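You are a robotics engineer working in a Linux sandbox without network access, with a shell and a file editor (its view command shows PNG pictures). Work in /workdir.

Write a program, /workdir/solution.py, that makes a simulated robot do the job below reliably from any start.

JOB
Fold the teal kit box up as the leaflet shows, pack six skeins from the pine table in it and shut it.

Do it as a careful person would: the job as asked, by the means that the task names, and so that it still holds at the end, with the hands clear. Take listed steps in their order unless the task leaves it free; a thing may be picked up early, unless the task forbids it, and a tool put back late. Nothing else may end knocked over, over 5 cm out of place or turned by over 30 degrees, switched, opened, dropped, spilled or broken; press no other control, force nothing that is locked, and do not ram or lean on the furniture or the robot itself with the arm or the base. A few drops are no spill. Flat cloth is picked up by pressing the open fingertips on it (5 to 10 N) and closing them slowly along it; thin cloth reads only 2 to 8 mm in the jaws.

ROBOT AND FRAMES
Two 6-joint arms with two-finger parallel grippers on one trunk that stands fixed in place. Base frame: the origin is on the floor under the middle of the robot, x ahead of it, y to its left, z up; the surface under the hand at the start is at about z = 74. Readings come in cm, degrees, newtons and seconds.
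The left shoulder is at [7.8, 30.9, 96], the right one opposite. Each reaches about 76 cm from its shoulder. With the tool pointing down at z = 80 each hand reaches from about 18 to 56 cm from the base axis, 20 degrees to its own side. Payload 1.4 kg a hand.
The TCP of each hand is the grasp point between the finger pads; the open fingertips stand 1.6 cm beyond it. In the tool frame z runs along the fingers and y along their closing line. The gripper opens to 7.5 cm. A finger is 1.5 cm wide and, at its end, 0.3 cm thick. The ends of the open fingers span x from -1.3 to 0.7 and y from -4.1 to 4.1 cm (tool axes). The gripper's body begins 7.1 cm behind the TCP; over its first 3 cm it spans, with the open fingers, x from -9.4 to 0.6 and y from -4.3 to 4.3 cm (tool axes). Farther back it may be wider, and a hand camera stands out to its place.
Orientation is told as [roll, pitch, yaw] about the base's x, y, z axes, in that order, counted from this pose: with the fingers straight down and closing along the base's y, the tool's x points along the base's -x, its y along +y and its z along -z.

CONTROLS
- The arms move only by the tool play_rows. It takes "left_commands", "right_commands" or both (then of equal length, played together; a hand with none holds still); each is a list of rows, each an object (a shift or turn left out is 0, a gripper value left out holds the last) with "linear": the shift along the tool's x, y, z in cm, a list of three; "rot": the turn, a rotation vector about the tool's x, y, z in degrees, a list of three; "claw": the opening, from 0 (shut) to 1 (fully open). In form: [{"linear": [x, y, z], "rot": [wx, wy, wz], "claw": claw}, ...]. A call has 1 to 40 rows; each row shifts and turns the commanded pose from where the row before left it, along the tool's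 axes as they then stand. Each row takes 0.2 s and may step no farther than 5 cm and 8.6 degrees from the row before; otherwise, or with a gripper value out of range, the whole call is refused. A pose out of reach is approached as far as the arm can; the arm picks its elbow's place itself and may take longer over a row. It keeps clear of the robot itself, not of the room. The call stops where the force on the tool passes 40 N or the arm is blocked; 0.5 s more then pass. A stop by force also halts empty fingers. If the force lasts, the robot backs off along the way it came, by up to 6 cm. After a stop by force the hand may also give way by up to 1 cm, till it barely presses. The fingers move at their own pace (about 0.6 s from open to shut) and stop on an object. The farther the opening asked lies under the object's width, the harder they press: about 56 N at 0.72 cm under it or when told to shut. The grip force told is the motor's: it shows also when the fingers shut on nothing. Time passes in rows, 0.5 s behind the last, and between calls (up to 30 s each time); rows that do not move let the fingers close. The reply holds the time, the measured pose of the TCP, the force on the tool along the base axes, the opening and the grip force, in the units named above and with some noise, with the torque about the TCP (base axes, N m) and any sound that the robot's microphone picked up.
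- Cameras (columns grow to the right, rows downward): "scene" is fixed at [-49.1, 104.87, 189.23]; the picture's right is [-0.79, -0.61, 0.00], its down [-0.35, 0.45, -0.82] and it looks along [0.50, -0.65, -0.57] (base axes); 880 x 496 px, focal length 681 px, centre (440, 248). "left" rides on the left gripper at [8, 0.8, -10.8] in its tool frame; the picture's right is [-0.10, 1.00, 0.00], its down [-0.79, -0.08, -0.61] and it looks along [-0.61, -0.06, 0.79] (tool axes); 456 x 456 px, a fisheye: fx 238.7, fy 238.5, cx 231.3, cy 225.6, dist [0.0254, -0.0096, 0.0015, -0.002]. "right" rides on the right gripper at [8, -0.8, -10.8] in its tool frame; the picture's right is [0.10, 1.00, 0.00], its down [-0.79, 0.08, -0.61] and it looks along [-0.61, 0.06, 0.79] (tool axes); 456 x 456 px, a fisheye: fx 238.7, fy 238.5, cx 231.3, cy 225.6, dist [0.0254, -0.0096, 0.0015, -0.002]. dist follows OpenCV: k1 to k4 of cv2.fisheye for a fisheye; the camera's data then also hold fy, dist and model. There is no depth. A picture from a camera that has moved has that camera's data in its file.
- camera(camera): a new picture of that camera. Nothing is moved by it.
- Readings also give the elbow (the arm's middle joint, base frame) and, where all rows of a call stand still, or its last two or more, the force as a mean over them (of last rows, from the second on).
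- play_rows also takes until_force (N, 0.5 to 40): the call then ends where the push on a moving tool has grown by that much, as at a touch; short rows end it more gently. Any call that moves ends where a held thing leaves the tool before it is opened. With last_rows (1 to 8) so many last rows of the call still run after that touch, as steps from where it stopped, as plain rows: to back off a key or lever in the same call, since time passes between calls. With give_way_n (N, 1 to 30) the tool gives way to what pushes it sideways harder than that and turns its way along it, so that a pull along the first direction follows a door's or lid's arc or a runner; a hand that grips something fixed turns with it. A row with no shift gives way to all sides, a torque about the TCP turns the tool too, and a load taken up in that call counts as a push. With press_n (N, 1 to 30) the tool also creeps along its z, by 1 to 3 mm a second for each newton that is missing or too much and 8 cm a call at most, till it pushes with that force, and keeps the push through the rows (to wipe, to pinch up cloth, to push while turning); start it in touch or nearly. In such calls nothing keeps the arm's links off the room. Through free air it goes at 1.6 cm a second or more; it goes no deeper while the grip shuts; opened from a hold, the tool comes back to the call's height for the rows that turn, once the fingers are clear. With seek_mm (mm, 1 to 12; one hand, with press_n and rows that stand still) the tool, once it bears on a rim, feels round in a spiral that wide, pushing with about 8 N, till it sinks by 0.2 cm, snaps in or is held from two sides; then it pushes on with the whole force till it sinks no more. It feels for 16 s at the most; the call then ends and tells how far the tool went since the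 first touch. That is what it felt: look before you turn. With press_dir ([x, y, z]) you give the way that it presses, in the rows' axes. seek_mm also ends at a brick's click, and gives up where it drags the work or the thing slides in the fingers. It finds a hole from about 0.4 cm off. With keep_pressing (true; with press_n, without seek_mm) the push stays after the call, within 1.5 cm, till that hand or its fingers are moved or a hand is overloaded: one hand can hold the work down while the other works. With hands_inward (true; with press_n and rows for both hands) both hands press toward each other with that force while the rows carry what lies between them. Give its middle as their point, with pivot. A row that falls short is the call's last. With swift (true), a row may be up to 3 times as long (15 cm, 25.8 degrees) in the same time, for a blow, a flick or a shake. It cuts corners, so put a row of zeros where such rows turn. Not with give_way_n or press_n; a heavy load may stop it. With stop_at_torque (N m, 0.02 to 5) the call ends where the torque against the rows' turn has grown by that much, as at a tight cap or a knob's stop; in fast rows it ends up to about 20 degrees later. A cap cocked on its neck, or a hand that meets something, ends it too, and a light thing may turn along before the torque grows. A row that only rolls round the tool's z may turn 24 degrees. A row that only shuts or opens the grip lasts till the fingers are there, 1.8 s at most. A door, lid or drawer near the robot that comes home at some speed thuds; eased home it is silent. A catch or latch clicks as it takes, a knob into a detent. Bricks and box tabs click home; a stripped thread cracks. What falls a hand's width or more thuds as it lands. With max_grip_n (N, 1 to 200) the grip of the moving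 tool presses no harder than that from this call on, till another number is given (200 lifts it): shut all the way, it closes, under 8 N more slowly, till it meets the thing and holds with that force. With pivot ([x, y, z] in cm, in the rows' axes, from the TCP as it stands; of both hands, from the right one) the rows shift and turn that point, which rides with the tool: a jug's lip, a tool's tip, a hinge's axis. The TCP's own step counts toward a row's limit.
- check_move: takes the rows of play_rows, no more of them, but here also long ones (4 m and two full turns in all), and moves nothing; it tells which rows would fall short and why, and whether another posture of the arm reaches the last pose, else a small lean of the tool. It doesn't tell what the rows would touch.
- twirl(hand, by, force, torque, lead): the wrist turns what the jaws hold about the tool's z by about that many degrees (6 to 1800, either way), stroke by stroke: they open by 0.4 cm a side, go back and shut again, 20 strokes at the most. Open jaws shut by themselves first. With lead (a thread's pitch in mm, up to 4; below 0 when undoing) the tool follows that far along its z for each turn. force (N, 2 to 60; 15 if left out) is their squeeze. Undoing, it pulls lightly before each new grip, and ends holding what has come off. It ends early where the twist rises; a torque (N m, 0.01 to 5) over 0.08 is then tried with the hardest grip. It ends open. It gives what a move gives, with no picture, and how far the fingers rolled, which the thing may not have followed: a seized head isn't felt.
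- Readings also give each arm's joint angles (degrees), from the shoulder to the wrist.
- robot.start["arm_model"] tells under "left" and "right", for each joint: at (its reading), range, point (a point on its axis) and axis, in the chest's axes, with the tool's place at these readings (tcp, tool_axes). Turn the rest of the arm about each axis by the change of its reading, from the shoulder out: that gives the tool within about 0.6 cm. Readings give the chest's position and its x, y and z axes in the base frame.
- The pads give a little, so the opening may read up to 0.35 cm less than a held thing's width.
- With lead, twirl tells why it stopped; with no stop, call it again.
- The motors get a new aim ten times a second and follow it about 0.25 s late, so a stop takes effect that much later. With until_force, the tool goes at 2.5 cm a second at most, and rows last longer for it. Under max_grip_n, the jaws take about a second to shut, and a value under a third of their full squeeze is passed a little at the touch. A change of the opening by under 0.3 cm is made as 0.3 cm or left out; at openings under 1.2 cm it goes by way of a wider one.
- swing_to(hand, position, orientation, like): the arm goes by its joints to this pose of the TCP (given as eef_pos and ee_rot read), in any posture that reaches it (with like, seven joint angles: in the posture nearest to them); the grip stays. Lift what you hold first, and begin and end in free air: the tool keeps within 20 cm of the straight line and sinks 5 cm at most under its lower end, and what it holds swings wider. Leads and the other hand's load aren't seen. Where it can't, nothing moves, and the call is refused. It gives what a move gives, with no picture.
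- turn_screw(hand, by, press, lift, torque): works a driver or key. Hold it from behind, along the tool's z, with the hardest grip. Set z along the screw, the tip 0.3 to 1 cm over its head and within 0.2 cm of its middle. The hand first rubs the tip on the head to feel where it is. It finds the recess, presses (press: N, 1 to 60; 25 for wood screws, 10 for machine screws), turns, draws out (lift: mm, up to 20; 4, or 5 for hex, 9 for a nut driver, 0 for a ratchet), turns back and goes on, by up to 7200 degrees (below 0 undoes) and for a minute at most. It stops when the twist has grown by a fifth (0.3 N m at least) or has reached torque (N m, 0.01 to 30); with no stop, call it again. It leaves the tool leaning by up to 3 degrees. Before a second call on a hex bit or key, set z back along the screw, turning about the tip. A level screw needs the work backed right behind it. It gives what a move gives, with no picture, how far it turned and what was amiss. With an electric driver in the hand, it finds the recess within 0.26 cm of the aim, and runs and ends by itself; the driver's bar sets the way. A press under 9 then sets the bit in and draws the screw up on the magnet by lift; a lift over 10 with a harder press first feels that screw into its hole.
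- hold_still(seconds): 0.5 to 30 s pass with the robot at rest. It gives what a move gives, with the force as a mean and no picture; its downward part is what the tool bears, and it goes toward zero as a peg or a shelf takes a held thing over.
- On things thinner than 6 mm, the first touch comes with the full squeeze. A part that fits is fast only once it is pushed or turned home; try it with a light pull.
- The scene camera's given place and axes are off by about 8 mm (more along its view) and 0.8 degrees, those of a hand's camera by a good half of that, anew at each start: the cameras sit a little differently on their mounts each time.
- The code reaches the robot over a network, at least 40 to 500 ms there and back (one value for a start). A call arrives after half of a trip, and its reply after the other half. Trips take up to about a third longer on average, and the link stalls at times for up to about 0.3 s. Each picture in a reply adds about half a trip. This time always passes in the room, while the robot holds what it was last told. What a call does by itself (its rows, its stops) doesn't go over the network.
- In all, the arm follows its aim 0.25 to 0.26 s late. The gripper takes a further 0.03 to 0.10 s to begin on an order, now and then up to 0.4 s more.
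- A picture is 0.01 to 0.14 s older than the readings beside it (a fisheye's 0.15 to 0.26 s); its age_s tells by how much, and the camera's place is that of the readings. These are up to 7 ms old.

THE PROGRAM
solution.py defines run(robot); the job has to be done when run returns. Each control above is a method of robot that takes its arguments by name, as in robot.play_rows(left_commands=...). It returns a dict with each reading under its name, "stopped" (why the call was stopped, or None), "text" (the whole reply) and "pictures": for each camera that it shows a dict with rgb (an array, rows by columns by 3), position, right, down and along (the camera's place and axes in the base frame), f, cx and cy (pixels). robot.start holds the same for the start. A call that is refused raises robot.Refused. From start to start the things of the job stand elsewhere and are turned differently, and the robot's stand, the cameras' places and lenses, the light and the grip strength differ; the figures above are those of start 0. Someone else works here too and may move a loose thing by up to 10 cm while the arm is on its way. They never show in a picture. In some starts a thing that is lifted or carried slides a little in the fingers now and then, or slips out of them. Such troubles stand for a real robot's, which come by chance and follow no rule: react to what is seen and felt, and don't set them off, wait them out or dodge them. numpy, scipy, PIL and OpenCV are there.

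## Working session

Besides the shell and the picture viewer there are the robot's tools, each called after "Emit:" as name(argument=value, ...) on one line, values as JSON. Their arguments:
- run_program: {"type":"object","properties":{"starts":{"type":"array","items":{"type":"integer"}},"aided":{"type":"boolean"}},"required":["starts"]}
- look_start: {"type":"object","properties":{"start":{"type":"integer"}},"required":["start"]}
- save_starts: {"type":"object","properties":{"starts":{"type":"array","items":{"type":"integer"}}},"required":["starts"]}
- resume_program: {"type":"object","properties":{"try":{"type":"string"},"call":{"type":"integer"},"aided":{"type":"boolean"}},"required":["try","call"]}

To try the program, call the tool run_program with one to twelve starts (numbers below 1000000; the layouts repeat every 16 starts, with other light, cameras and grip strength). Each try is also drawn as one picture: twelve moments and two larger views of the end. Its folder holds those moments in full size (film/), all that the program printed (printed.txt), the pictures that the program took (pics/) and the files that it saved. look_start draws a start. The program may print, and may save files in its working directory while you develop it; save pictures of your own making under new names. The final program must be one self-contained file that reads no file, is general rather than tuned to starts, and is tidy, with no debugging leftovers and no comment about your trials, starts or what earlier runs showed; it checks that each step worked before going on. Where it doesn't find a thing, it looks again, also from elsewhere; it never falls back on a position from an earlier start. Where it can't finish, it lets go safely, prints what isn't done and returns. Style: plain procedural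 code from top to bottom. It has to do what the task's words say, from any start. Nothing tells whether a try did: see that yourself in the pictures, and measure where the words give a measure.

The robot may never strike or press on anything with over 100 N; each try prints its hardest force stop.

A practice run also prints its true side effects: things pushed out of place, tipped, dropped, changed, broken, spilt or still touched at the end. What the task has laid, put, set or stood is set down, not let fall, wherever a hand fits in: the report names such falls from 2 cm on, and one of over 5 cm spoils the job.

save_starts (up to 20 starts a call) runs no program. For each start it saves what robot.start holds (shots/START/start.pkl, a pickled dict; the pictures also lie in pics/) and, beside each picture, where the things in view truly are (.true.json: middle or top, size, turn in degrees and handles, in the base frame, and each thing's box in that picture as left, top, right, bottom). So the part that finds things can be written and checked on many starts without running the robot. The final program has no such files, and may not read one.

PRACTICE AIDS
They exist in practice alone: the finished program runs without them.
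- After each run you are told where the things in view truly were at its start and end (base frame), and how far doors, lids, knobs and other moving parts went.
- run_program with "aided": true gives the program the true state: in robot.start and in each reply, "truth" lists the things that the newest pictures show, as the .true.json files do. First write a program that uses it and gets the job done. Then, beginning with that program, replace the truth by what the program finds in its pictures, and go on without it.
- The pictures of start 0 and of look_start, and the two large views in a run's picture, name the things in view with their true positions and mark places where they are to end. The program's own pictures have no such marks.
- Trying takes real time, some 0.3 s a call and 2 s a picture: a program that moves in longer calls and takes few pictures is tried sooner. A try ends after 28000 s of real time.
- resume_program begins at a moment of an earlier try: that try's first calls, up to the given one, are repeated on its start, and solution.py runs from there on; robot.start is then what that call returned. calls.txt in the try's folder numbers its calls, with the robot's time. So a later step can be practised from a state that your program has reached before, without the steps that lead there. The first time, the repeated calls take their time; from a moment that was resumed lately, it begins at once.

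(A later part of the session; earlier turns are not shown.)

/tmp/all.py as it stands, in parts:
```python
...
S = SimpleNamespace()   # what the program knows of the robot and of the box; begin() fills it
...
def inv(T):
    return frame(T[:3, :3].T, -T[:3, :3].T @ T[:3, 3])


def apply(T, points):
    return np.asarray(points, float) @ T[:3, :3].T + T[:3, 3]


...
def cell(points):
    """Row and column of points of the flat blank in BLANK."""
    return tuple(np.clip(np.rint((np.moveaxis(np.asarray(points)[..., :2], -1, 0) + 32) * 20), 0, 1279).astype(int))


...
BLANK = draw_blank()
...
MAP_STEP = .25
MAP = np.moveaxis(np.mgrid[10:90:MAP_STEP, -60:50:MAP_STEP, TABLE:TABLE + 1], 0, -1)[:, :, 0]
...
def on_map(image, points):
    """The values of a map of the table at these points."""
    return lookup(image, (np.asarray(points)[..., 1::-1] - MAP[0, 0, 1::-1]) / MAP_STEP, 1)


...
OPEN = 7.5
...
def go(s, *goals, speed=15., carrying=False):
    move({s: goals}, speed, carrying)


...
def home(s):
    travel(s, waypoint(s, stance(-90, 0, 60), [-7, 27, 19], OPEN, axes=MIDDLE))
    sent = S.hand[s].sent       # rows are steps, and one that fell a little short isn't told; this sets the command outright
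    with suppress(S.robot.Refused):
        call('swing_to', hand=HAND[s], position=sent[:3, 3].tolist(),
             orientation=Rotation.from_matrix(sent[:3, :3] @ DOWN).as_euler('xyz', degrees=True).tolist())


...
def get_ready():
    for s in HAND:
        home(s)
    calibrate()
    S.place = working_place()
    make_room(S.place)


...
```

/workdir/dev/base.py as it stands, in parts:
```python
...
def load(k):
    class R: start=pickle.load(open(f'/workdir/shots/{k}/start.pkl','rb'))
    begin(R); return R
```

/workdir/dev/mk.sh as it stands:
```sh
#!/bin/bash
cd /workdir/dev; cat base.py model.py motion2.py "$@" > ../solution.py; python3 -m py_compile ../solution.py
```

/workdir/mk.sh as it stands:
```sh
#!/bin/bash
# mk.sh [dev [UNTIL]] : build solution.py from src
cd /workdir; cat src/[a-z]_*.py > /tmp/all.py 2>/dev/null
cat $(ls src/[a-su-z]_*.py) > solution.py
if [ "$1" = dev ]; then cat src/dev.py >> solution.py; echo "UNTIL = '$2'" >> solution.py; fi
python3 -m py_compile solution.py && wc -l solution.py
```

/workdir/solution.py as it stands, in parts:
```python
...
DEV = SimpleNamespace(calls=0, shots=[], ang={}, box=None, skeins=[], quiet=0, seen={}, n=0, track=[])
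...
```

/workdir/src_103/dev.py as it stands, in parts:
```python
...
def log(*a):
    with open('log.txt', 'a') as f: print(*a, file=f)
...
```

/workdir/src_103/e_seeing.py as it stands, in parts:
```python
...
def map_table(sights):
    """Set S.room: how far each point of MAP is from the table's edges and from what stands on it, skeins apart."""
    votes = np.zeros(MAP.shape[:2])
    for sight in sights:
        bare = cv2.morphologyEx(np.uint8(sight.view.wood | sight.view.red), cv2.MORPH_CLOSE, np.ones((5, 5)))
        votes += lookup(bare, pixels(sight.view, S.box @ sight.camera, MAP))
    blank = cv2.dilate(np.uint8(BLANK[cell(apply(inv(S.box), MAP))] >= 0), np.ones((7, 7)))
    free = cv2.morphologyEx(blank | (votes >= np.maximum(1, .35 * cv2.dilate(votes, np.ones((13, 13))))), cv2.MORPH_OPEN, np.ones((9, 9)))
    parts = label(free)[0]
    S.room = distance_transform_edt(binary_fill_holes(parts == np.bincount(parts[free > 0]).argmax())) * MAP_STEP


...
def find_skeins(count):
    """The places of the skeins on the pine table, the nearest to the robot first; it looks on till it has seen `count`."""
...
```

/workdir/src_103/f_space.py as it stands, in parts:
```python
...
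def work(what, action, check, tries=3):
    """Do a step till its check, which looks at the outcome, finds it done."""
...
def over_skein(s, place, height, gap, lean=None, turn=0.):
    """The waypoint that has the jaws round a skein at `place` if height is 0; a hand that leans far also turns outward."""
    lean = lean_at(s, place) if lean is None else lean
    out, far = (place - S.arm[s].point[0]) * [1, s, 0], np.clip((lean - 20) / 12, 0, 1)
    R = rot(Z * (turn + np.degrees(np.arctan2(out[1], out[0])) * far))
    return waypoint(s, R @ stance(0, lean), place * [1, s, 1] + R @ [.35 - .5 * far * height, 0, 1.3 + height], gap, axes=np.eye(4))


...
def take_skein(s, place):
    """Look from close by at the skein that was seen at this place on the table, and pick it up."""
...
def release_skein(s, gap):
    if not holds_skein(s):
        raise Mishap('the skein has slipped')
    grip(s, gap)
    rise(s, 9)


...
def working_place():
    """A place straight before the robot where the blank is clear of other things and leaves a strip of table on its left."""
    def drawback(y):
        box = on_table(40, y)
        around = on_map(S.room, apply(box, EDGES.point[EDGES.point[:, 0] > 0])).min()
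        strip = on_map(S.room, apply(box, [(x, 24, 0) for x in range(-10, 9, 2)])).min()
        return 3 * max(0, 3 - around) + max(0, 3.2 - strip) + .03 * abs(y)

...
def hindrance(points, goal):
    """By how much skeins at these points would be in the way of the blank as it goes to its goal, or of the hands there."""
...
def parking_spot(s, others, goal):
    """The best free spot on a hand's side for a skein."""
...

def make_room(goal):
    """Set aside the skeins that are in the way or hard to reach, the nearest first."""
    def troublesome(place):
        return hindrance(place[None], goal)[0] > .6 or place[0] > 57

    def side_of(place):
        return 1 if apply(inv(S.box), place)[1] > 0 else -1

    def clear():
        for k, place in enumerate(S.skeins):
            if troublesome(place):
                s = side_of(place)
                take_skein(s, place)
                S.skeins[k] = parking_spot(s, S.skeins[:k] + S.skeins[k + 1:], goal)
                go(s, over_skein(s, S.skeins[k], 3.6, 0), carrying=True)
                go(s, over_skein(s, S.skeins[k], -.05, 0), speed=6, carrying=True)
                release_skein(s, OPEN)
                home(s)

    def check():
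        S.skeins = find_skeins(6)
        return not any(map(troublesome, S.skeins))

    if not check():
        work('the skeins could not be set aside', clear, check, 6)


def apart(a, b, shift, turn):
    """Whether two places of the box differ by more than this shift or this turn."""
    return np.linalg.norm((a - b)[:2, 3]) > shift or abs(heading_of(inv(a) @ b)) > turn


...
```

View /workdir/tmp/v.png

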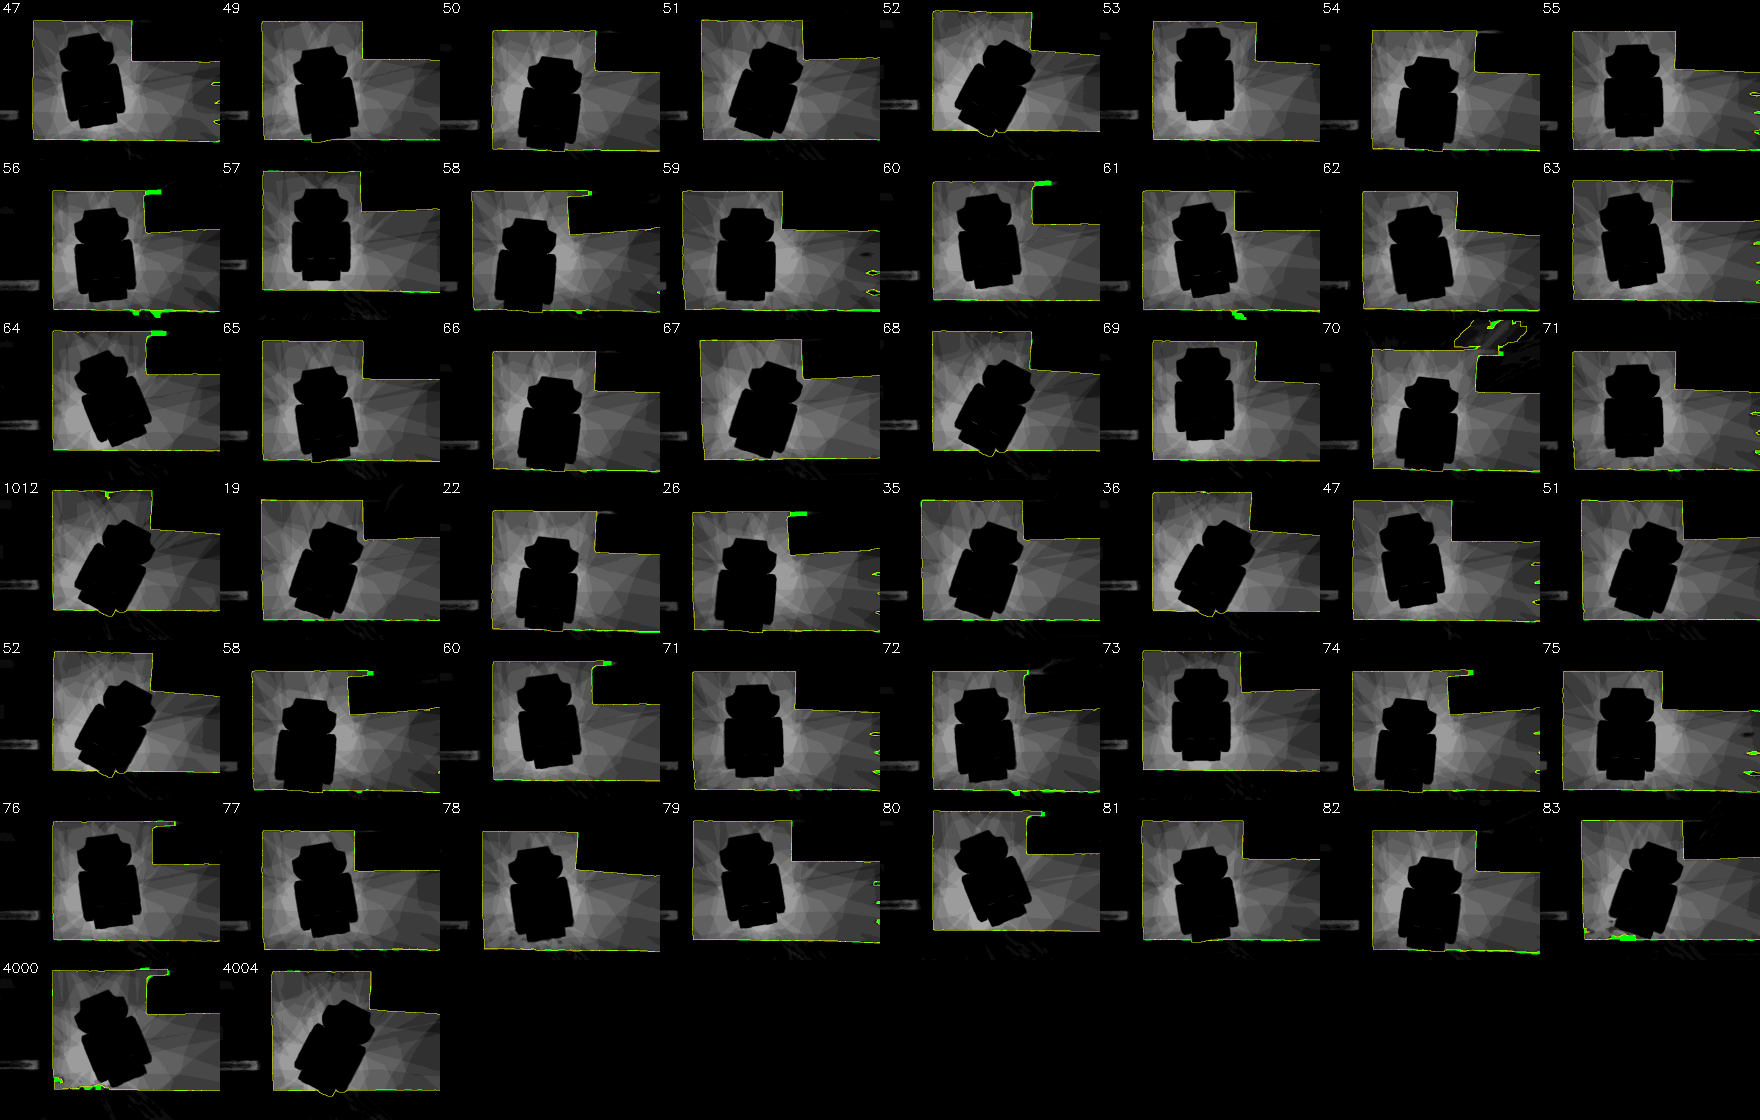

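```bash
cd /workdir; python3 - <<'E'
import re
p='src/e_seeing.py'; t=open(p).read(); t=t.replace("np.maximum(1, .35 * cv2.dilate","np.maximum(1, .22 * cv2.dilate"); open(p,'w').write(t)
p='src/f_space.py'; t=open(p).read()
t=t.replace("""        strip = on_map(S.room, apply(box, [(x, 24, 0) for x in range(-10, 9, 2)])).min()
        return 3 * max(0, 3 - around) + max(0, 3.2 - strip) + .03 * abs(y)""","""        strip = on_map(S.room, apply(box, [(x, 24, 0) for x in range(-10, 9, 2)]))
        return 3 * max(0, 3 - around) + np.maximum(0, 3.2 - strip).mean() + .03 * abs(y)""")
old=t[t.index("def make_room(goal):"):t.index("def apart(")]
new='''def make_room(goal):
    """Set aside the skeins that are hard to reach or more in the way than they need be, the nearest first."""
    def side_of(k):
        return 1 if apply(inv(S.box), S.skeins[k])[1] > 0 else -1

    def spot_for(k):
        return parking_spot(side_of(k), S.skeins[:k] + S.skeins[k + 1:], goal)

    def troublesome(k):
        here, there = hindrance(np.array([S.skeins[k], spot_for(k)]), goal)
        return here > there + .6 or S.skeins[k][0] > 57

    def clear():
        for k in filter(troublesome, range(len(S.skeins))):
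            s = side_of(k)
            take_skein(s, S.skeins[k])
            S.skeins[k] = spot_for(k)
            go(s, over_skein(s, S.skeins[k], 3.6, 0), carrying=True)
            go(s, over_skein(s, S.skeins[k], -.05, 0), speed=6, carrying=True)
            release_skein(s, OPEN)
            home(s)

    def check():
        S.skeins = find_skeins(6)
        return not any(map(troublesome, range(len(S.skeins))))

    if not check():
        work('the skeins could not be set aside', clear, check, 6)


'''
t=t.replace(old,new); open(p,'w').write(t)
E
./mk.sh dev; cat > tmp/r6.py <<'E'
exec(open('/workdir/dev/base.py').read())
import time,json
load(0)
res=pickle.load(open('/workdir/tmp/maps.pkl','rb'))
def room_of(box,votes,share):
    blank = cv2.dilate(np.uint8(BLANK[cell(apply(inv(box), MAP))] >= 0), np.ones((7, 7)))
    free = cv2.morphologyEx(blank | (votes >= np.maximum(1, share * cv2.dilate(votes, np.ones((13, 13))))), cv2.MORPH_OPEN, np.ones((9, 9)))
    parts = label(free)[0]
    return distance_transform_edt(binary_fill_holes(parts == np.bincount(parts[free > 0]).argmax()))*MAP_STEP
for name,box,out,room in res:
    votes=np.sum([o[1] for o in out],0).astype(float); S.box=box
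    line=[l for l in open(f'/workdir/runs/{name}/log.txt') if 'SKEINS' in l][0].split()[1:]
    first=[np.array([*map(float,w.split(',')),74.]) for w in line]
    d=pickle.load(open(glob.glob(f'/workdir/runs/{name}/state_*get_ready.pkl')[0],'rb'))
    row=[]
    for share in (.35,.22):
        S.room=room_of(box,votes,share); goal=working_place(); sk=list(first); moves=0; t=time.time()
        for rnd in range(6):
            n=0
            for k in range(len(sk)):
                s=1 if apply(inv(S.box),sk[k])[1]>0 else -1
                spot=parking_spot(s,sk[:k]+sk[k+1:],goal); a,b=hindrance(np.array([sk[k],spot]),goal)
                if a>b+.6 or sk[k][0]>57: sk[k]=spot; n+=1
            moves+=n
            if not n: break
            sk.sort(key=lambda p:p[0])
        row.append(f'y={goal[1,3]:4.1f} moves {moves} rounds {rnd} worst {hindrance(np.array(sk),goal).max():.1f} room {on_map(S.room,np.array(sk)).min():.1f} {time.time()-t:.1f}s')
    print(name.ljust(14), f'was {d[1]["place"][1,3]:4.1f} |', ' | '.join(row))
E
python3 tmp/r6.py
```

```text
1928 solution.py
085_start47    was  0.5 | y= 0.5 moves 1 rounds 1 worst 0.1 room 7.3 2.5s | y= 0.5 moves 1 rounds 1 worst 0.1 room 7.5 2.5s
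085_start49    was  0.0 | y= 0.0 moves 3 rounds 1 worst 0.0 room 4.2 2.3s | y= 0.0 moves 3 rounds 1 worst 0.0 room 4.4 2.3s
085_start50    was -3.5 | y=-3.5 moves 3 rounds 1 worst 0.0 room 3.2 2.3s | y=-3.5 moves 3 rounds 1 worst 0.0 room 3.5 2.4s
085_start51    was  0.0 | y= 0.0 moves 3 rounds 1 worst 0.5 room 4.8 2.3s | y= 0.0 moves 3 rounds 1 worst 0.5 room 4.8 2.3s
085_start52    was -4.0 | y=-4.0 moves 3 rounds 1 worst 0.0 room 3.5 2.3s | y=-4.0 moves 3 rounds 1 worst 0.0 room 3.5 2.4s
085_start53    was -4.0 | y=-4.0 moves 4 rounds 1 worst 0.5 room 3.4 2.4s | y=-4.0 moves 4 rounds 1 worst 0.5 room 3.5 2.4s
085_start54    was -3.5 | y=-3.5 moves 3 rounds 1 worst 0.0 room 3.5 2.5s | y=-3.5 moves 3 rounds 1 worst 0.0 room 3.5 2.5s
085_start55    was  0.0 | y= 0.0 moves 1 rounds 1 worst 0.1 room 7.2 2.4s | y= 0.0 moves 1 rounds 1 worst 0.1 room 7.2 2.6s
085_start56    was -4.0 | y=-4.0 moves 3 rounds 1 worst 0.0 room 3.5 2.4s | y=-4.0 moves 3 rounds 1 worst 0.0 room 3.5 2.3s
085_start57    was  0.0 | y= 0.0 moves 4 rounds 1 worst 0.0 room 4.6 2.2s | y= 0.0 moves 4 rounds 1 worst 0.0 room 4.6 2.4s
085_start58    was  2.0 | y= 2.0 moves 2 rounds 1 worst 0.0 room 6.3 2.3s | y= 2.0 moves 2 rounds 1 worst 0.0 room 6.5 2.4s
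085_start59    was  5.0 | y= 5.0 moves 3 rounds 1 worst 0.0 room 6.3 2.3s | y= 5.0 moves 3 rounds 1 worst 0.0 room 6.3 2.5s
090_start60    was -4.0 | y=-4.0 moves 3 rounds 1 worst 0.0 room 3.5 2.4s | y=-4.0 moves 3 rounds 1 worst 0.0 room 3.5 2.4s
090_start61    was  0.0 | y= 0.0 moves 2 rounds 1 worst 0.0 room 4.6 2.4s | y= 0.0 moves 2 rounds 1 worst 0.0 room 4.8 2.4s
090_start62    was  0.0 | y= 0.0 moves 2 rounds 1 worst 0.5 room 4.4 2.4s | y= 0.0 moves 2 rounds 1 worst 0.5 room 4.5 2.3s
090_start63    was  0.0 | y= 0.0 moves 1 rounds 1 worst 0.2 room 7.5 2.4s | y= 0.0 moves 1 rounds 1 worst 0.2 room 7.5 2.2s
090_start64    was -4.0 | y=-4.0 moves 3 rounds 1 worst 0.0 room 3.3 2.3s | y=-4.0 moves 3 rounds 1 worst 0.0 room 3.3 2.4s
090_start65    was  0.0 | y= 0.0 moves 3 rounds 1 worst 0.0 room 4.8 2.3s | y= 0.0 moves 3 rounds 1 worst 0.0 room 4.8 2.3s
090_start66    was -4.0 | y=-4.0 moves 3 rounds 1 worst 0.0 room 3.5 2.3s | y=-3.5 moves 3 rounds 1 worst 0.0 room 3.2 2.3s
090_start67    was  0.0 | y= 0.0 moves 3 rounds 1 worst 0.6 room 4.5 2.3s | y= 0.0 moves 3 rounds 1 worst 0.6 room 4.7 2.3s
090_start68    was -4.0 | y=-4.0 moves 3 rounds 1 worst 0.0 room 3.5 2.3s | y=-4.0 moves 3 rounds 1 worst 0.0 room 3.5 2.3s
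090_start69    was -3.5 | y=-3.5 moves 4 rounds 1 worst 0.5 room 3.2 2.5s | y=-3.5 moves 4 rounds 1 worst 0.5 room 3.2 2.3s
090_start70    was -3.5 | y=-3.5 moves 3 rounds 1 worst 0.0 room 3.2 2.6s | y=-3.5 moves 3 rounds 1 worst 0.0 room 3.2 2.3s
090_start71    was  0.0 | y= 0.0 moves 1 rounds 1 worst 0.0 room 7.2 2.5s | y= 0.0 moves 1 rounds 1 worst 0.0 room 7.2 2.4s
095_start1012  was -4.0 | y=-4.0 moves 3 rounds 1 worst 0.0 room 3.2 2.6s | y=-4.0 moves 3 rounds 1 worst 0.0 room 3.3 2.3s
095_start19    was  0.0 | y= 0.0 moves 3 rounds 1 worst 0.4 room 4.8 2.9s | y= 0.0 moves 3 rounds 1 worst 0.4 room 4.8 2.8s
095_start22    was -3.5 | y=-3.5 moves 3 rounds 1 worst 0.0 room 3.2 2.4s | y=-3.5 moves 3 rounds 1 worst 0.0 room 3.5 2.5s
095_start26    was  2.0 | y= 2.0 moves 2 rounds 1 worst 0.0 room 6.3 2.3s | y= 2.0 moves 2 rounds 1 worst 0.0 room 6.5 2.6s
095_start35    was  0.0 | y= 0.0 moves 3 rounds 1 worst 0.5 room 4.8 2.4s | y= 0.0 moves 3 rounds 1 worst 0.5 room 4.8 2.8s
095_start36    was -4.0 | y=-4.0 moves 3 rounds 1 worst 0.0 room 3.6 2.3s | y=-3.5 moves 3 rounds 1 worst 0.0 room 3.2 2.6s
095_start47    was  0.5 | y= 0.5 moves 1 rounds 1 worst 0.1 room 7.5 2.6s | y= 0.5 moves 1 rounds 1 worst 0.1 room 7.5 2.3s
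095_start51    was  0.0 | y= 0.0 moves 3 rounds 1 worst 0.5 room 4.8 2.5s | y= 0.0 moves 3 rounds 1 worst 0.5 room 4.8 2.4s
095_start52    was -4.0 | y=-4.0 moves 3 rounds 1 worst 0.0 room 3.5 2.6s | y=-4.0 moves 3 rounds 1 worst 0.0 room 3.5 2.3s
095_start58    was  2.0 | y= 2.0 moves 2 rounds 1 worst 0.0 room 6.3 2.5s | y= 2.0 moves 2 rounds 1 worst 0.0 room 6.5 2.3s
095_start60    was -4.0 | y=-4.0 moves 3 rounds 1 worst 0.0 room 3.5 2.5s | y=-4.0 moves 3 rounds 1 worst 0.0 room 3.5 2.5s
095_start71    was  0.0 | y= 0.0 moves 1 rounds 1 worst 0.0 room 7.2 2.4s | y= 0.0 moves 1 rounds 1 worst 0.0 room 7.2 2.4s
098_start72    was -4.0 | y=-4.0 moves 3 rounds 1 worst 0.0 room 3.5 2.3s | y=-4.0 moves 3 rounds 1 worst 0.0 room 3.5 2.8s
098_start73    was  0.0 | y= 0.0 moves 4 rounds 1 worst 0.0 room 4.4 2.6s | y= 0.0 moves 4 rounds 1 worst 0.0 room 4.5 2.5s
098_start74    was  2.0 | y= 2.0 moves 2 rounds 1 worst 0.0 room 6.4 2.5s | y= 2.0 moves 2 rounds 1 worst 0.0 room 6.4 2.5s
098_start75    was  5.0 | y= 5.0 moves 3 rounds 1 worst 0.0 room 6.3 2.5s | y= 5.0 moves 3 rounds 1 worst 0.0 room 6.5 2.7s
098_start76    was -4.0 | y=-4.0 moves 3 rounds 1 worst 0.0 room 3.2 2.3s | y=-4.0 moves 3 rounds 1 worst 0.0 room 3.3 2.4s
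098_start77    was  0.0 | y= 0.0 moves 2 rounds 1 worst 0.0 room 4.5 2.4s | y= 0.0 moves 2 rounds 1 worst 0.0 room 4.8 2.4s
098_start78    was  0.0 | y= 0.0 moves 2 rounds 1 worst 0.5 room 4.2 2.9s | y= 0.0 moves 2 rounds 1 worst 0.5 room 4.5 2.5s
098_start79    was  0.5 | y= 0.5 moves 1 rounds 1 worst 0.1 room 7.4 2.7s | y= 0.5 moves 1 rounds 1 worst 0.1 room 7.4 2.6s
098_start80    was -4.0 | y=-4.0 moves 3 rounds 1 worst 0.0 room 3.3 2.5s | y=-4.0 moves 3 rounds 1 worst 0.0 room 3.3 2.5s
098_start81    was  0.0 | y= 0.0 moves 3 rounds 1 worst 0.0 room 4.5 2.7s | y= 0.0 moves 3 rounds 1 worst 0.0 room 4.5 2.6s
098_start82    was -3.5 | y=-4.0 moves 3 rounds 1 worst 0.0 room 3.8 2.8s | y=-3.5 moves 3 rounds 1 worst 0.0 room 3.2 3.0s
098_start83    was  0.0 | y= 0.0 moves 3 rounds 1 worst 0.4 room 4.0 2.6s | y= 0.0 moves 3 rounds 1 worst 0.4 room 4.2 2.5s
104_start4000  was  0.0 | y=-5.0 moves 2 rounds 1 worst 0.5 room 3.6 2.8s | y=-4.5 moves 3 rounds 1 worst 0.0 room 3.2 2.5s
104_start4004  was -4.0 | y=-4.0 moves 3 rounds 1 worst 0.0 room 3.3 2.4s | y=-4.0 moves 3 rounds 1 worst 0.0 room 3.5 2.5s
```

```bash
cd /workdir; ./mk.sh; cp solution.py final/v3.py; rm -rf src_105; cp -r src src_105; grep -c "DEV" solution.py
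```

```text
1794 solution.py
0
```

Emit:
run_program(starts=[4000,4012,4013,4014,4015,4016,4017,4018,4019,4020,4021,4022])

```text
start 4000: the program ran to its end; ended at 1416 s after 764 calls; force stops 0; side effects: none; picture: runs/105_start4000/film.png
truly, at the start (base frame, cm): teal kit box middle [45.6, -8.0, 74.1], turned -67.0 degrees; skein middle [35.0, -28.5, 75.3], turned -88.0 degrees; teal kit box inside top [45.8, -8.0, 74.3], turned -67.0 degrees; skein middle [45.0, 17.9, 75.3], turned 171.0 degrees; skein middle [42.3, -30.1, 75.3], turned -27.0 degrees; skein middle [53.2, 16.0, 75.3], turned -110.0 degrees; skein middle [52.6, -27.5, 75.3], turned 31.0 degrees; skein middle [67.1, 16.0, 75.3], turned -102.0 degrees; leaf pair middle [37.5, 47.4, 79.5], turned 0.0 degrees; leaf pair middle [37.5, 52.6, 79.5], turned 0.0 degrees; leaf pair middle [37.5, 42.2, 79.5], turned 0.0 degrees; leaf pair middle [37.5, 37.0, 79.5], turned 0.0 degrees; leaf stand middle [37.5, 42.2, 75.5], turned -90.0 degrees; teal kit box inner wall middle [32.2, -13.7, 74.1], turned to -0.0 degrees (shut 90.0, open 0.0); teal kit box right front ear middle [41.5, -22.8, 74.1], turned to -0.0 degrees (shut 90.0, open 0.0); teal kit box wall top middle [34.6, -12.7, 74.1], turned to -0.0 degrees (shut 90.0, open 0.0)
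truly, at the end (base frame, cm): teal kit box inside top [34.0, 0.3, 74.3], turned -90.0 degrees; leaf pair middle [37.5, 31.8, 79.5], turned 0.0 degrees; leaf pair middle [37.5, 37.0, 79.5], turned 0.0 degrees; leaf pair middle [37.5, 42.2, 79.5], turned 0.0 degrees; teal kit box left side middle [33.9, 10.0, 76.5], turned to 89.9 degrees (shut 90.0, open 0.0); teal kit box left lid wing middle [34.3, 9.4, 76.9], turned to 94.7 degrees (shut 90.0, open 0.0); teal kit box right side middle [33.8, -9.4, 76.5], turned to 89.4 degrees (shut 90.0, open 0.0); teal kit box right lid wing middle [34.2, -8.8, 76.9], turned to 94.1 degrees (shut 90.0, open 0.0); leaf stand middle [37.5, 42.2, 75.5], turned -90.0 degrees; leaf pair middle [37.5, 47.4, 79.5], turned 0.0 degrees; teal kit box lid middle [34.5, 0.3, 78.7], turned to 93.4 degrees (shut 90.0, open 0.0); teal kit box wall top middle [27.3, 0.4, 78.9], turned to 80.7 degrees (shut 90.0, open 0.0); leaf pair middle [37.5, 52.6, 79.5], turned 0.0 degrees; teal kit box lid flap middle [28.1, 0.3, 76.6], turned to 86.4 degrees (shut 90.0, open 0.0); teal kit box inner wall middle [27.6, 0.3, 76.7], turned to 98.3 degrees (shut 90.0, open 0.0); teal kit box front wall middle [26.9, 0.4, 76.5], turned to 89.5 degrees (shut 90.0, open 0.0)
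truly, parts that move: teal kit box inner wall turns from 90 (shut) to 0 (open) degrees: -0 at the start, -0 to 112 on the way, 98.3 at the end; teal kit box right front ear turns from 90 (shut) to 0 (open) degrees: -0 at the start, -76.6 to 150.7 on the way, 89.6 at the end; teal kit box wall top turns from 90 (shut) to 0 (open) degrees: -0 at the start, -0 to 98.2 on the way, 80.7 at the end; teal kit box front wall turns from 90 (shut) to 0 (open) degrees: -0 at the start, -0 to 90.6 on the way, 89.5 at the end; teal kit box left side turns from 90 (shut) to 0 (open) degrees: 0 at the start, 0 to 160.4 on the way, 89.9 at the end; teal kit box left front ear turns from 90 (shut) to 0 (open) degrees: -0 at the start, -77.3 to 150.9 on the way, 89.6 at the end; teal kit box left back ear turns from 90 (shut) to 0 (open) degrees: 0 at the start, -77.3 to 151 on the way, 89.4 at the end; teal kit box right side turns from 90 (shut) to 0 (open) degrees: 0 at the start, 0 to 160.2 on the way, 89.4 at the end

start 4012: the program ran to its end; ended at 1581 s after 825 calls; force stops 0; side effects: none; picture: runs/105_start4012/film.png
truly, at the start (base frame, cm): teal kit box middle [43.7, -4.8, 74.1], turned -82.0 degrees; skein middle [48.4, 17.5, 75.3], turned -141.0 degrees; teal kit box inside top [43.9, -4.8, 74.3], turned -82.0 degrees; skein middle [38.5, -29.1, 75.3], turned -38.0 degrees; skein middle [61.2, 16.5, 75.3], turned -87.0 degrees; skein middle [49.5, -33.5, 75.3], turned 11.0 degrees; skein middle [27.2, -27.0, 75.3], turned -55.0 degrees; skein middle [37.1, 18.2, 75.3], turned 175.0 degrees; leaf pair middle [32.5, 47.4, 79.5], turned 0.0 degrees; leaf pair middle [32.5, 52.6, 79.5], turned 0.0 degrees; leaf pair middle [32.5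, 42.2, 79.5], turned 0.0 degrees; leaf pair middle [32.5, 37.0, 79.5], turned 0.0 degrees; white planter middle [44.5, 54.5, 76.7], turned -90.0 degrees; leaf stand middle [32.5, 42.2, 75.5], turned -90.0 degrees; teal kit box right front ear middle [35.9, -18.0, 74.1], turned to -0.0 degrees (shut 90.0, open 0.0); leaf pair middle [32.5, 31.8, 79.5], turned 0.0 degrees
truly, at the end (base frame, cm): teal kit box inside top [34.4, 0.7, 74.3], turned -90.0 degrees; leaf pair middle [32.5, 31.8, 79.5], turned 0.0 degrees; leaf pair middle [32.5, 37.0, 79.5], turned 0.0 degrees; leaf pair middle [32.5, 42.2, 79.5], turned 0.0 degrees; teal kit box left side middle [34.2, 10.3, 76.5], turned to 90.6 degrees (shut 90.0, open 0.0); teal kit box left lid wing middle [34.7, 9.8, 76.7], turned to 94.9 degrees (shut 90.0, open 0.0); leaf stand middle [32.5, 42.2, 75.5], turned -90.0 degrees; teal kit box right side middle [34.1, -8.9, 76.5], turned to 90.0 degrees (shut 90.0, open 0.0); leaf pair middle [32.5, 47.4, 79.5], turned 0.0 degrees; leaf pair middle [32.5, 52.6, 79.5], turned 0.0 degrees; teal kit box wall top middle [27.6, 0.8, 78.9], turned to 80.3 degrees (shut 90.0, open 0.0); teal kit box lid middle [34.9, 0.7, 78.5], turned to 95.4 degrees (shut 90.0, open 0.0); teal kit box inner wall middle [28.0, 0.7, 76.7], turned to 98.7 degrees (shut 90.0, open 0.0); teal kit box lid flap middle [28.4, 0.7, 76.3], turned to 84.3 degrees (shut 90.0, open 0.0); teal kit box front wall middle [27.3, 0.8, 76.5], turned to 89.5 degrees (shut 90.0, open 0.0); teal kit box back wall middle [41.2, 0.7, 76.5], turned to 87.5 degrees (shut 90.0, open 0.0)
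truly, parts that move: teal kit box right front ear turns from 90 (shut) to 0 (open) degrees: -0 at the start, -76.9 to 150.9 on the way, 89.6 at the end; teal kit box right side turns from 90 (shut) to 0 (open) degrees: 0 at the start, 0 to 160.3 on the way, 90 at the end; teal kit box wall top turns from 90 (shut) to 0 (open) degrees: -0 at the start, -0.9 to 98.2 on the way, 80.3 at the end; teal kit box inner wall turns from 90 (shut) to 0 (open) degrees: -0 at the start, -0.4 to 112 on the way, 98.7 at the end; teal kit box left side turns from 90 (shut) to 0 (open) degrees: 0 at the start, 0 to 160.1 on the way, 90.6 at the end; teal kit box left front ear turns from 90 (shut) to 0 (open) degrees: -0 at the start, -76.4 to 151 on the way, 89.6 at the end; teal kit box front wall turns from 90 (shut) to 0 (open) degrees: -0 at the start, -0 to 90.6 on the way, 89.5 at the end; teal kit box left back ear turns from 90 (shut) to 0 (open) degrees: 0 at the start, -76.4 to 151.3 on the way, 89.4 at the end

start 4013: the program ran to its end; ended at 1290 s after 756 calls; force stops 0; side effects: none; picture: runs/105_start4013/film.png
truly, at the start (base frame, cm): teal kit box middle [39.3, -2.9, 74.1], turned -81.0 degrees; skein middle [27.8, -26.4, 75.3], turned -69.0 degrees; teal kit box inside top [39.4, -2.9, 74.3], turned -81.0 degrees; skein middle [54.0, 23.6, 75.3], turned -97.0 degrees; skein middle [27.9, 20.9, 75.3], turned -180.0 degrees; skein middle [47.5, -26.8, 75.3], turned 8.0 degrees; skein middle [44.5, 20.1, 75.3], turned -111.0 degrees; skein middle [38.9, -27.1, 75.3], turned -27.0 degrees; leaf pair middle [27.5, 52.4, 79.5], turned 0.0 degrees; leaf pair middle [27.5, 47.2, 79.5], turned 0.0 degrees; leaf pair middle [27.5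, 57.6, 79.5], turned 0.0 degrees; leaf pair middle [27.5, 42.0, 79.5], turned 0.0 degrees; white planter middle [39.5, 59.5, 76.7], turned -90.0 degrees; teal kit box right front ear middle [31.9, -16.3, 74.1], turned to -0.0 degrees (shut 90.0, open 0.0); leaf stand middle [27.5, 47.2, 75.5], turned -90.0 degrees; teal kit box right side middle [41.2, -14.7, 74.1], turned to 0.0 degrees (shut 90.0, open 0.0)
truly, at the end (base frame, cm): teal kit box inside top [34.1, 0.1, 74.3], turned -90.0 degrees; leaf pair middle [27.5, 36.8, 79.5], turned 0.0 degrees; leaf pair middle [27.5, 42.0, 79.5], turned 0.0 degrees; teal kit box left side middle [33.9, 9.8, 76.5], turned to 90.1 degrees (shut 90.0, open 0.0); teal kit box left lid wing middle [34.3, 9.2, 77.1], turned to 93.9 degrees (shut 90.0, open 0.0); teal kit box right side middle [34.0, -9.5, 76.5], turned to 89.5 degrees (shut 90.0, open 0.0); teal kit box right lid wing middle [34.4, -8.9, 77.1], turned to 94.3 degrees (shut 90.0, open 0.0); leaf pair middle [27.5, 47.2, 79.5], turned 0.0 degrees; leaf stand middle [27.5, 47.2, 75.5], turned -90.0 degrees; leaf pair middle [27.5, 52.4, 79.5], turned 0.0 degrees; teal kit box lid middle [34.6, 0.2, 78.8], turned to 92.7 degrees (shut 90.0, open 0.0); teal kit box wall top middle [27.3, 0.1, 78.9], turned to 82.5 degrees (shut 90.0, open 0.0); teal kit box lid flap middle [28.1, 0.1, 76.9], turned to 86.9 degrees (shut 90.0, open 0.0); teal kit box inner wall middle [27.7, 0.1, 76.6], turned to 96.6 degrees (shut 90.0, open 0.0); teal kit box front wall middle [27.0, 0.1, 76.5], turned to 89.4 degrees (shut 90.0, open 0.0); teal kit box back wall middle [40.9, 0.2, 76.5], turned to 87.3 degrees (shut 90.0, open 0.0)
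truly, parts that move: teal kit box right front ear turns from 90 (shut) to 0 (open) degrees: -0 at the start, -75.7 to 151.3 on the way, 89.6 at the end; teal kit box right side turns from 90 (shut) to 0 (open) degrees: 0 at the start, 0 to 159.9 on the way, 89.5 at the end; teal kit box front wall turns from 90 (shut) to 0 (open) degrees: -0 at the start, -0 to 90.6 on the way, 89.4 at the end; teal kit box wall top turns from 90 (shut) to 0 (open) degrees: -0 at the start, -0 to 98.3 on the way, 82.5 at the end; teal kit box right back ear turns from 90 (shut) to 0 (open) degrees: 0 at the start, -75.7 to 151.8 on the way, 89.4 at the end; teal kit box inner wall turns from 90 (shut) to 0 (open) degrees: -0 at the start, -0 to 110.6 on the way, 96.6 at the end; teal kit box left side turns from 90 (shut) to 0 (open) degrees: 0 at the start, 0 to 159.8 on the way, 90.1 at the end; teal kit box left front ear turns from 90 (shut) to 0 (open) degrees: -0 at the start, -75.2 to 151.2 on the way, 89.6 at the end

start 4014: the program ran to its end; ended at 1409 s after 761 calls; force stops 0; side effects: none; picture: runs/105_start4014/film.png
truly, at the start (base frame, cm): teal kit box middle [37.6, -0.9, 74.1], turned -81.0 degrees; skein middle [39.2, -24.3, 75.3], turned -27.0 degrees; teal kit box inside top [37.8, -0.9, 74.3], turned -81.0 degrees; skein middle [47.1, -21.5, 75.3], turned 6.0 degrees; skein middle [30.0, -23.0, 75.3], turned -75.0 degrees; skein middle [53.0, 19.8, 75.3], turned -93.0 degrees; skein middle [29.1, 19.1, 75.3], turned -178.0 degrees; skein middle [40.4, 20.4, 75.3], turned -125.0 degrees; leaf pair middle [27.5, 47.2, 79.5], turned 0.0 degrees; leaf pair middle [27.5, 42.0, 79.5], turned 0.0 degrees; leaf pair middle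 [27.5, 52.4, 79.5], turned 0.0 degrees; leaf pair middle [27.5, 36.8, 79.5], turned 0.0 degrees; leaf stand middle [27.5, 47.2, 75.5], turned -90.0 degrees; short flipper middle [33.6, -62.7, 75.0], turned -87.0 degrees; leaf pair middle [27.5, 57.6, 79.5], turned 0.0 degrees; turtle tail middle [42.5, -60.8, 74.8], turned -90.0 degrees
truly, at the end (base frame, cm): teal kit box inside top [34.5, 0.7, 74.3], turned -89.0 degrees; leaf pair middle [27.5, 36.8, 79.5], turned 0.0 degrees; leaf pair middle [27.5, 42.0, 79.5], turned 0.0 degrees; teal kit box left side middle [34.2, 10.4, 76.5], turned to 89.4 degrees (shut 90.0, open 0.0); teal kit box left lid wing middle [34.6, 9.8, 77.1], turned to 95.2 degrees (shut 90.0, open 0.0); teal kit box right side middle [34.4, -8.9, 76.5], turned to 89.5 degrees (shut 90.0, open 0.0); teal kit box right lid wing middle [34.9, -8.3, 77.1], turned to 95.6 degrees (shut 90.0, open 0.0); leaf pair middle [27.5, 47.2, 79.5], turned 0.0 degrees; leaf stand middle [27.5, 47.2, 75.5], turned -90.0 degrees; teal kit box lid middle [35.0, 0.7, 78.8], turned to 92.8 degrees (shut 90.0, open 0.0); teal kit box wall top middle [27.7, 0.6, 78.9], turned to 80.8 degrees (shut 90.0, open 0.0); leaf pair middle [27.5, 52.4, 79.5], turned 0.0 degrees; teal kit box lid flap middle [28.5, 0.6, 76.9], turned to 86.8 degrees (shut 90.0, open 0.0); teal kit box inner wall middle [28.1, 0.6, 76.6], turned to 98.3 degrees (shut 90.0, open 0.0); teal kit box front wall middle [27.4, 0.6, 76.5], turned to 89.5 degrees (shut 90.0, open 0.0); teal kit box back wall middle [41.3, 0.8, 76.5], turned to 87.3 degrees (shut 90.0, open 0.0)
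truly, parts that move: teal kit box left side turns from 90 (shut) to 0 (open) degrees: 0 at the start, 0 to 160 on the way, 89.4 at the end; teal kit box left front ear turns from 90 (shut) to 0 (open) degrees: -0 at the start, -76.2 to 150.9 on the way, 89.6 at the end; teal kit box right front ear turns from 90 (shut) to 0 (open) degrees: -0 at the start, -75.3 to 151.1 on the way, 89.6 at the end; teal kit box right side turns from 90 (shut) to 0 (open) degrees: 0 at the start, 0 to 159.8 on the way, 89.5 at the end; teal kit box left back ear turns from 90 (shut) to 0 (open) degrees: 0 at the start, -76.1 to 151.2 on the way, 89.4 at the end; teal kit box back wall turns from 90 (shut) to 0 (open) degrees: -0 at the start, -0.9 to 90.5 on the way, 87.3 at the end; teal kit box front wall turns from 90 (shut) to 0 (open) degrees: -0 at the start, -0 to 90.6 on the way, 89.5 at the end; teal kit box wall top turns from 90 (shut) to 0 (open) degrees: -0 at the start, -0 to 98.4 on the way, 80.8 at the end

start 4015: the program ran to its end; ended at 1286 s after 738 calls; force stops 0; side effects: none; picture: runs/105_start4015/film.png
truly, at the start (base frame, cm): teal kit box middle [43.9, 3.3, 74.1], turned -80.0 degrees; skein middle [49.0, -23.9, 75.3], turned 23.0 degrees; teal kit box inside top [44.1, 3.3, 74.3], turned -80.0 degrees; skein middle [55.5, 25.9, 75.3], turned -87.0 degrees; skein middle [38.5, -22.6, 75.3], turned -45.0 degrees; skein middle [34.8, 25.8, 75.3], turned 178.0 degrees; skein middle [29.4, -16.7, 75.3], turned -39.0 degrees; skein middle [44.5, 26.0, 75.3], turned -138.0 degrees; teal kit box right front ear middle [36.6, -10.2, 74.1], turned to -0.0 degrees (shut 90.0, open 0.0); teal kit box wall top middle [32.1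, 1.3, 74.1], turned to -0.0 degrees (shut 90.0, open 0.0); teal kit box inner wall middle [29.5, 0.8, 74.1], turned to -0.0 degrees (shut 90.0, open 0.0); teal kit box front wall middle [34.8, 1.7, 74.1], turned to -0.0 degrees (shut 90.0, open 0.0); teal kit box right side middle [45.9, -8.6, 74.1], turned to 0.0 degrees (shut 90.0, open 0.0); teal kit box left front ear middle [32.5, 13.5, 74.1], turned to -0.0 degrees (shut 90.0, open 0.0); teal kit box right back ear middle [55.0, -7.0, 74.1], turned to 0.0 degrees (shut 90.0, open 0.0); teal kit box left side middle [41.9, 15.1, 74.1], turned to 0.0 degrees (shut 90.0, open 0.0)
truly, at the end (base frame, cm): teal kit box inside top [33.8, 0.4, 74.3], turned -90.0 degrees; leaf pair middle [32.5, 41.8, 79.5], turned 0.0 degrees; teal kit box left side middle [33.6, 10.1, 76.5], turned to 89.7 degrees (shut 90.0, open 0.0); teal kit box left lid wing middle [34.1, 9.5, 76.7], turned to 95.0 degrees (shut 90.0, open 0.0); teal kit box right side middle [33.7, -9.3, 76.5], turned to 89.8 degrees (shut 90.0, open 0.0); leaf pair middle [32.5, 47.0, 79.5], turned 0.0 degrees; leaf pair middle [32.5, 52.2, 79.5], turned 0.0 degrees; teal kit box lid middle [34.4, 0.4, 78.5], turned to 95.4 degrees (shut 90.0, open 0.0); teal kit box wall top middle [27.1, 0.4, 78.9], turned to 81.0 degrees (shut 90.0, open 0.0); leaf stand middle [32.5, 52.2, 75.5], turned -90.0 degrees; teal kit box inner wall middle [27.4, 0.4, 76.6], turned to 98.0 degrees (shut 90.0, open 0.0); teal kit box lid flap middle [27.9, 0.4, 76.3], turned to 84.2 degrees (shut 90.0, open 0.0); teal kit box front wall middle [26.7, 0.4, 76.5], turned to 89.5 degrees (shut 90.0, open 0.0); teal kit box back wall middle [40.7, 0.4, 76.5], turned to 87.5 degrees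 (shut 90.0, open 0.0); leaf pair middle [32.5, 57.4, 79.5], turned 0.0 degrees; long flipper middle [29.2, -58.0, 74.9], turned -94.0 degrees
truly, parts that move: teal kit box right front ear turns from 90 (shut) to 0 (open) degrees: -0 at the start, -76.7 to 150.5 on the way, 89.6 at the end; teal kit box wall top turns from 90 (shut) to 0 (open) degrees: -0 at the start, -0.4 to 98.2 on the way, 81 at the end; teal kit box inner wall turns from 90 (shut) to 0 (open) degrees: -0 at the start, -0 to 109.2 on the way, 98 at the end; teal kit box front wall turns from 90 (shut) to 0 (open) degrees: -0 at the start, -0 to 90.6 on the way, 89.5 at the end; teal kit box right side turns from 90 (shut) to 0 (open) degrees: 0 at the start, 0 to 160.2 on the way, 89.8 at the end; teal kit box left front ear turns from 90 (shut) to 0 (open) degrees: -0 at the start, -75.6 to 151 on the way, 89.6 at the end; teal kit box right back ear turns from 90 (shut) to 0 (open) degrees: 0 at the start, -76.7 to 151.6 on the way, 89.4 at the end; teal kit box left side turns from 90 (shut) to 0 (open) degrees: 0 at the start, 0 to 159.9 on the way, 89.7 at the end

start 4016: the program ran to its end; ended at 1496 s after 765 calls; force stops 0; side effects: none; picture: runs/105_start4016/film.png
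truly, at the start (base frame, cm): teal kit box middle [45.6, -8.0, 74.1], turned -67.0 degrees; skein middle [35.0, -28.5, 75.3], turned -88.0 degrees; teal kit box inside top [45.8, -8.0, 74.3], turned -67.0 degrees; skein middle [45.0, 17.9, 75.3], turned 171.0 degrees; skein middle [42.3, -30.1, 75.3], turned -27.0 degrees; skein middle [53.2, 16.0, 75.3], turned -110.0 degrees; skein middle [52.6, -27.5, 75.3], turned 31.0 degrees; skein middle [67.1, 16.0, 75.3], turned -102.0 degrees; leaf pair middle [37.5, 42.2, 79.5], turned 0.0 degrees; leaf pair middle [37.5, 47.4, 79.5], turned 0.0 degrees; leaf pair middle [37.5, 37.0, 79.5], turned 0.0 degrees; leaf pair middle [37.5, 52.6, 79.5], turned 0.0 degrees; leaf stand middle [37.5, 42.2, 75.5], turned -90.0 degrees; leaf pair middle [37.5, 31.8, 79.5], turned 0.0 degrees; white planter middle [49.5, 54.5, 76.7], turned -90.0 degrees; long flipper middle [34.2, -68.0, 74.9], turned -94.0 degrees
truly, at the end (base frame, cm): teal kit box inside top [34.3, 0.5, 74.3], turned -88.0 degrees; leaf pair middle [37.5, 31.8, 79.5], turned 0.0 degrees; leaf pair middle [37.5, 37.0, 79.5], turned 0.0 degrees; leaf pair middle [37.5, 42.2, 79.5], turned 0.0 degrees; teal kit box left side middle [33.8, 10.1, 76.5], turned to 90.2 degrees (shut 90.0, open 0.0); teal kit box left lid wing middle [34.3, 9.6, 76.8], turned to 93.5 degrees (shut 90.0, open 0.0); teal kit box right side middle [34.4, -9.2, 76.5], turned to 89.6 degrees (shut 90.0, open 0.0); leaf stand middle [37.5, 42.2, 75.5], turned -90.0 degrees; leaf pair middle [37.5, 47.4, 79.5], turned 0.0 degrees; teal kit box lid middle [34.8, 0.5, 78.6], turned to 94.7 degrees (shut 90.0, open 0.0); teal kit box wall top middle [27.5, 0.3, 78.9], turned to 80.6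 degrees (shut 90.0, open 0.0); leaf pair middle [37.5, 52.6, 79.5], turned 0.0 degrees; teal kit box inner wall middle [27.9, 0.3, 76.7], turned to 98.4 degrees (shut 90.0, open 0.0); teal kit box lid flap middle [28.3, 0.3, 76.4], turned to 85.0 degrees (shut 90.0, open 0.0); teal kit box front wall middle [27.2, 0.3, 76.5], turned to 89.5 degrees (shut 90.0, open 0.0); teal kit box back wall middle [41.1, 0.7, 76.5], turned to 87.5 degrees (shut 90.0, open 0.0)
truly, parts that move: teal kit box left side turns from 90 (shut) to 0 (open) degrees: 0 at the start, 0 to 160.5 on the way, 90.2 at the end; teal kit box right front ear turns from 90 (shut) to 0 (open) degrees: -0 at the start, -78 to 150.9 on the way, 89.6 at the end; teal kit box inner wall turns from 90 (shut) to 0 (open) degrees: -0 at the start, -0.1 to 112.1 on the way, 98.4 at the end; teal kit box wall top turns from 90 (shut) to 0 (open) degrees: -0 at the start, -0.6 to 97.7 on the way, 80.6 at the end; teal kit box front wall turns from 90 (shut) to 0 (open) degrees: -0 at the start, -0 to 90.6 on the way, 89.5 at the end; teal kit box left front ear turns from 90 (shut) to 0 (open) degrees: -0 at the start, -77.8 to 150.6 on the way, 89.6 at the end; teal kit box left back ear turns from 90 (shut) to 0 (open) degrees: 0 at the start, -77.7 to 151.3 on the way, 89.4 at the end; teal kit box right side turns from 90 (shut) to 0 (open) degrees: 0 at the start, 0 to 160.6 on the way, 89.6 at the end

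start 4017: the program ran to its end; ended at 1300 s after 776 calls; force stops 0; side effects: none; picture: runs/105_start4017/film.png
truly, at the start (base frame, cm): teal kit box middle [37.3, -3.4, 74.1], turned -81.0 degrees; skein middle [36.5, 20.0, 75.3], turned -168.0 degrees; teal kit box inside top [37.4, -3.4, 74.3], turned -81.0 degrees; skein middle [45.1, 20.4, 75.3], turned -124.0 degrees; skein middle [57.9, 20.7, 75.3], turned -76.0 degrees; skein middle [52.0, -22.5, 75.3], turned 23.0 degrees; skein middle [36.9, -27.2, 75.3], turned -85.0 degrees; skein middle [44.2, -25.5, 75.3], turned -23.0 degrees; leaf pair middle [32.5, 52.4, 79.5], turned 0.0 degrees; leaf pair middle [32.5, 47.2, 79.5], turned 0.0 degrees; leaf pair middle [32.5, 57.6, 79.5], turned 0.0 degrees; leaf pair middle [32.5, 42.0, 79.5], turned 0.0 degrees; leaf stand middle [32.5, 47.2, 75.5], turned -90.0 degrees; teal kit box right front ear middle [29.7, -16.7, 74.1], turned to -0.0 degrees (shut 90.0, open 0.0); teal kit box right side middle [39.1, -15.3, 74.1], turned to 0.0 degrees (shut 90.0, open 0.0); leaf pair middle [32.5, 36.8, 79.5], turned 0.0 degrees
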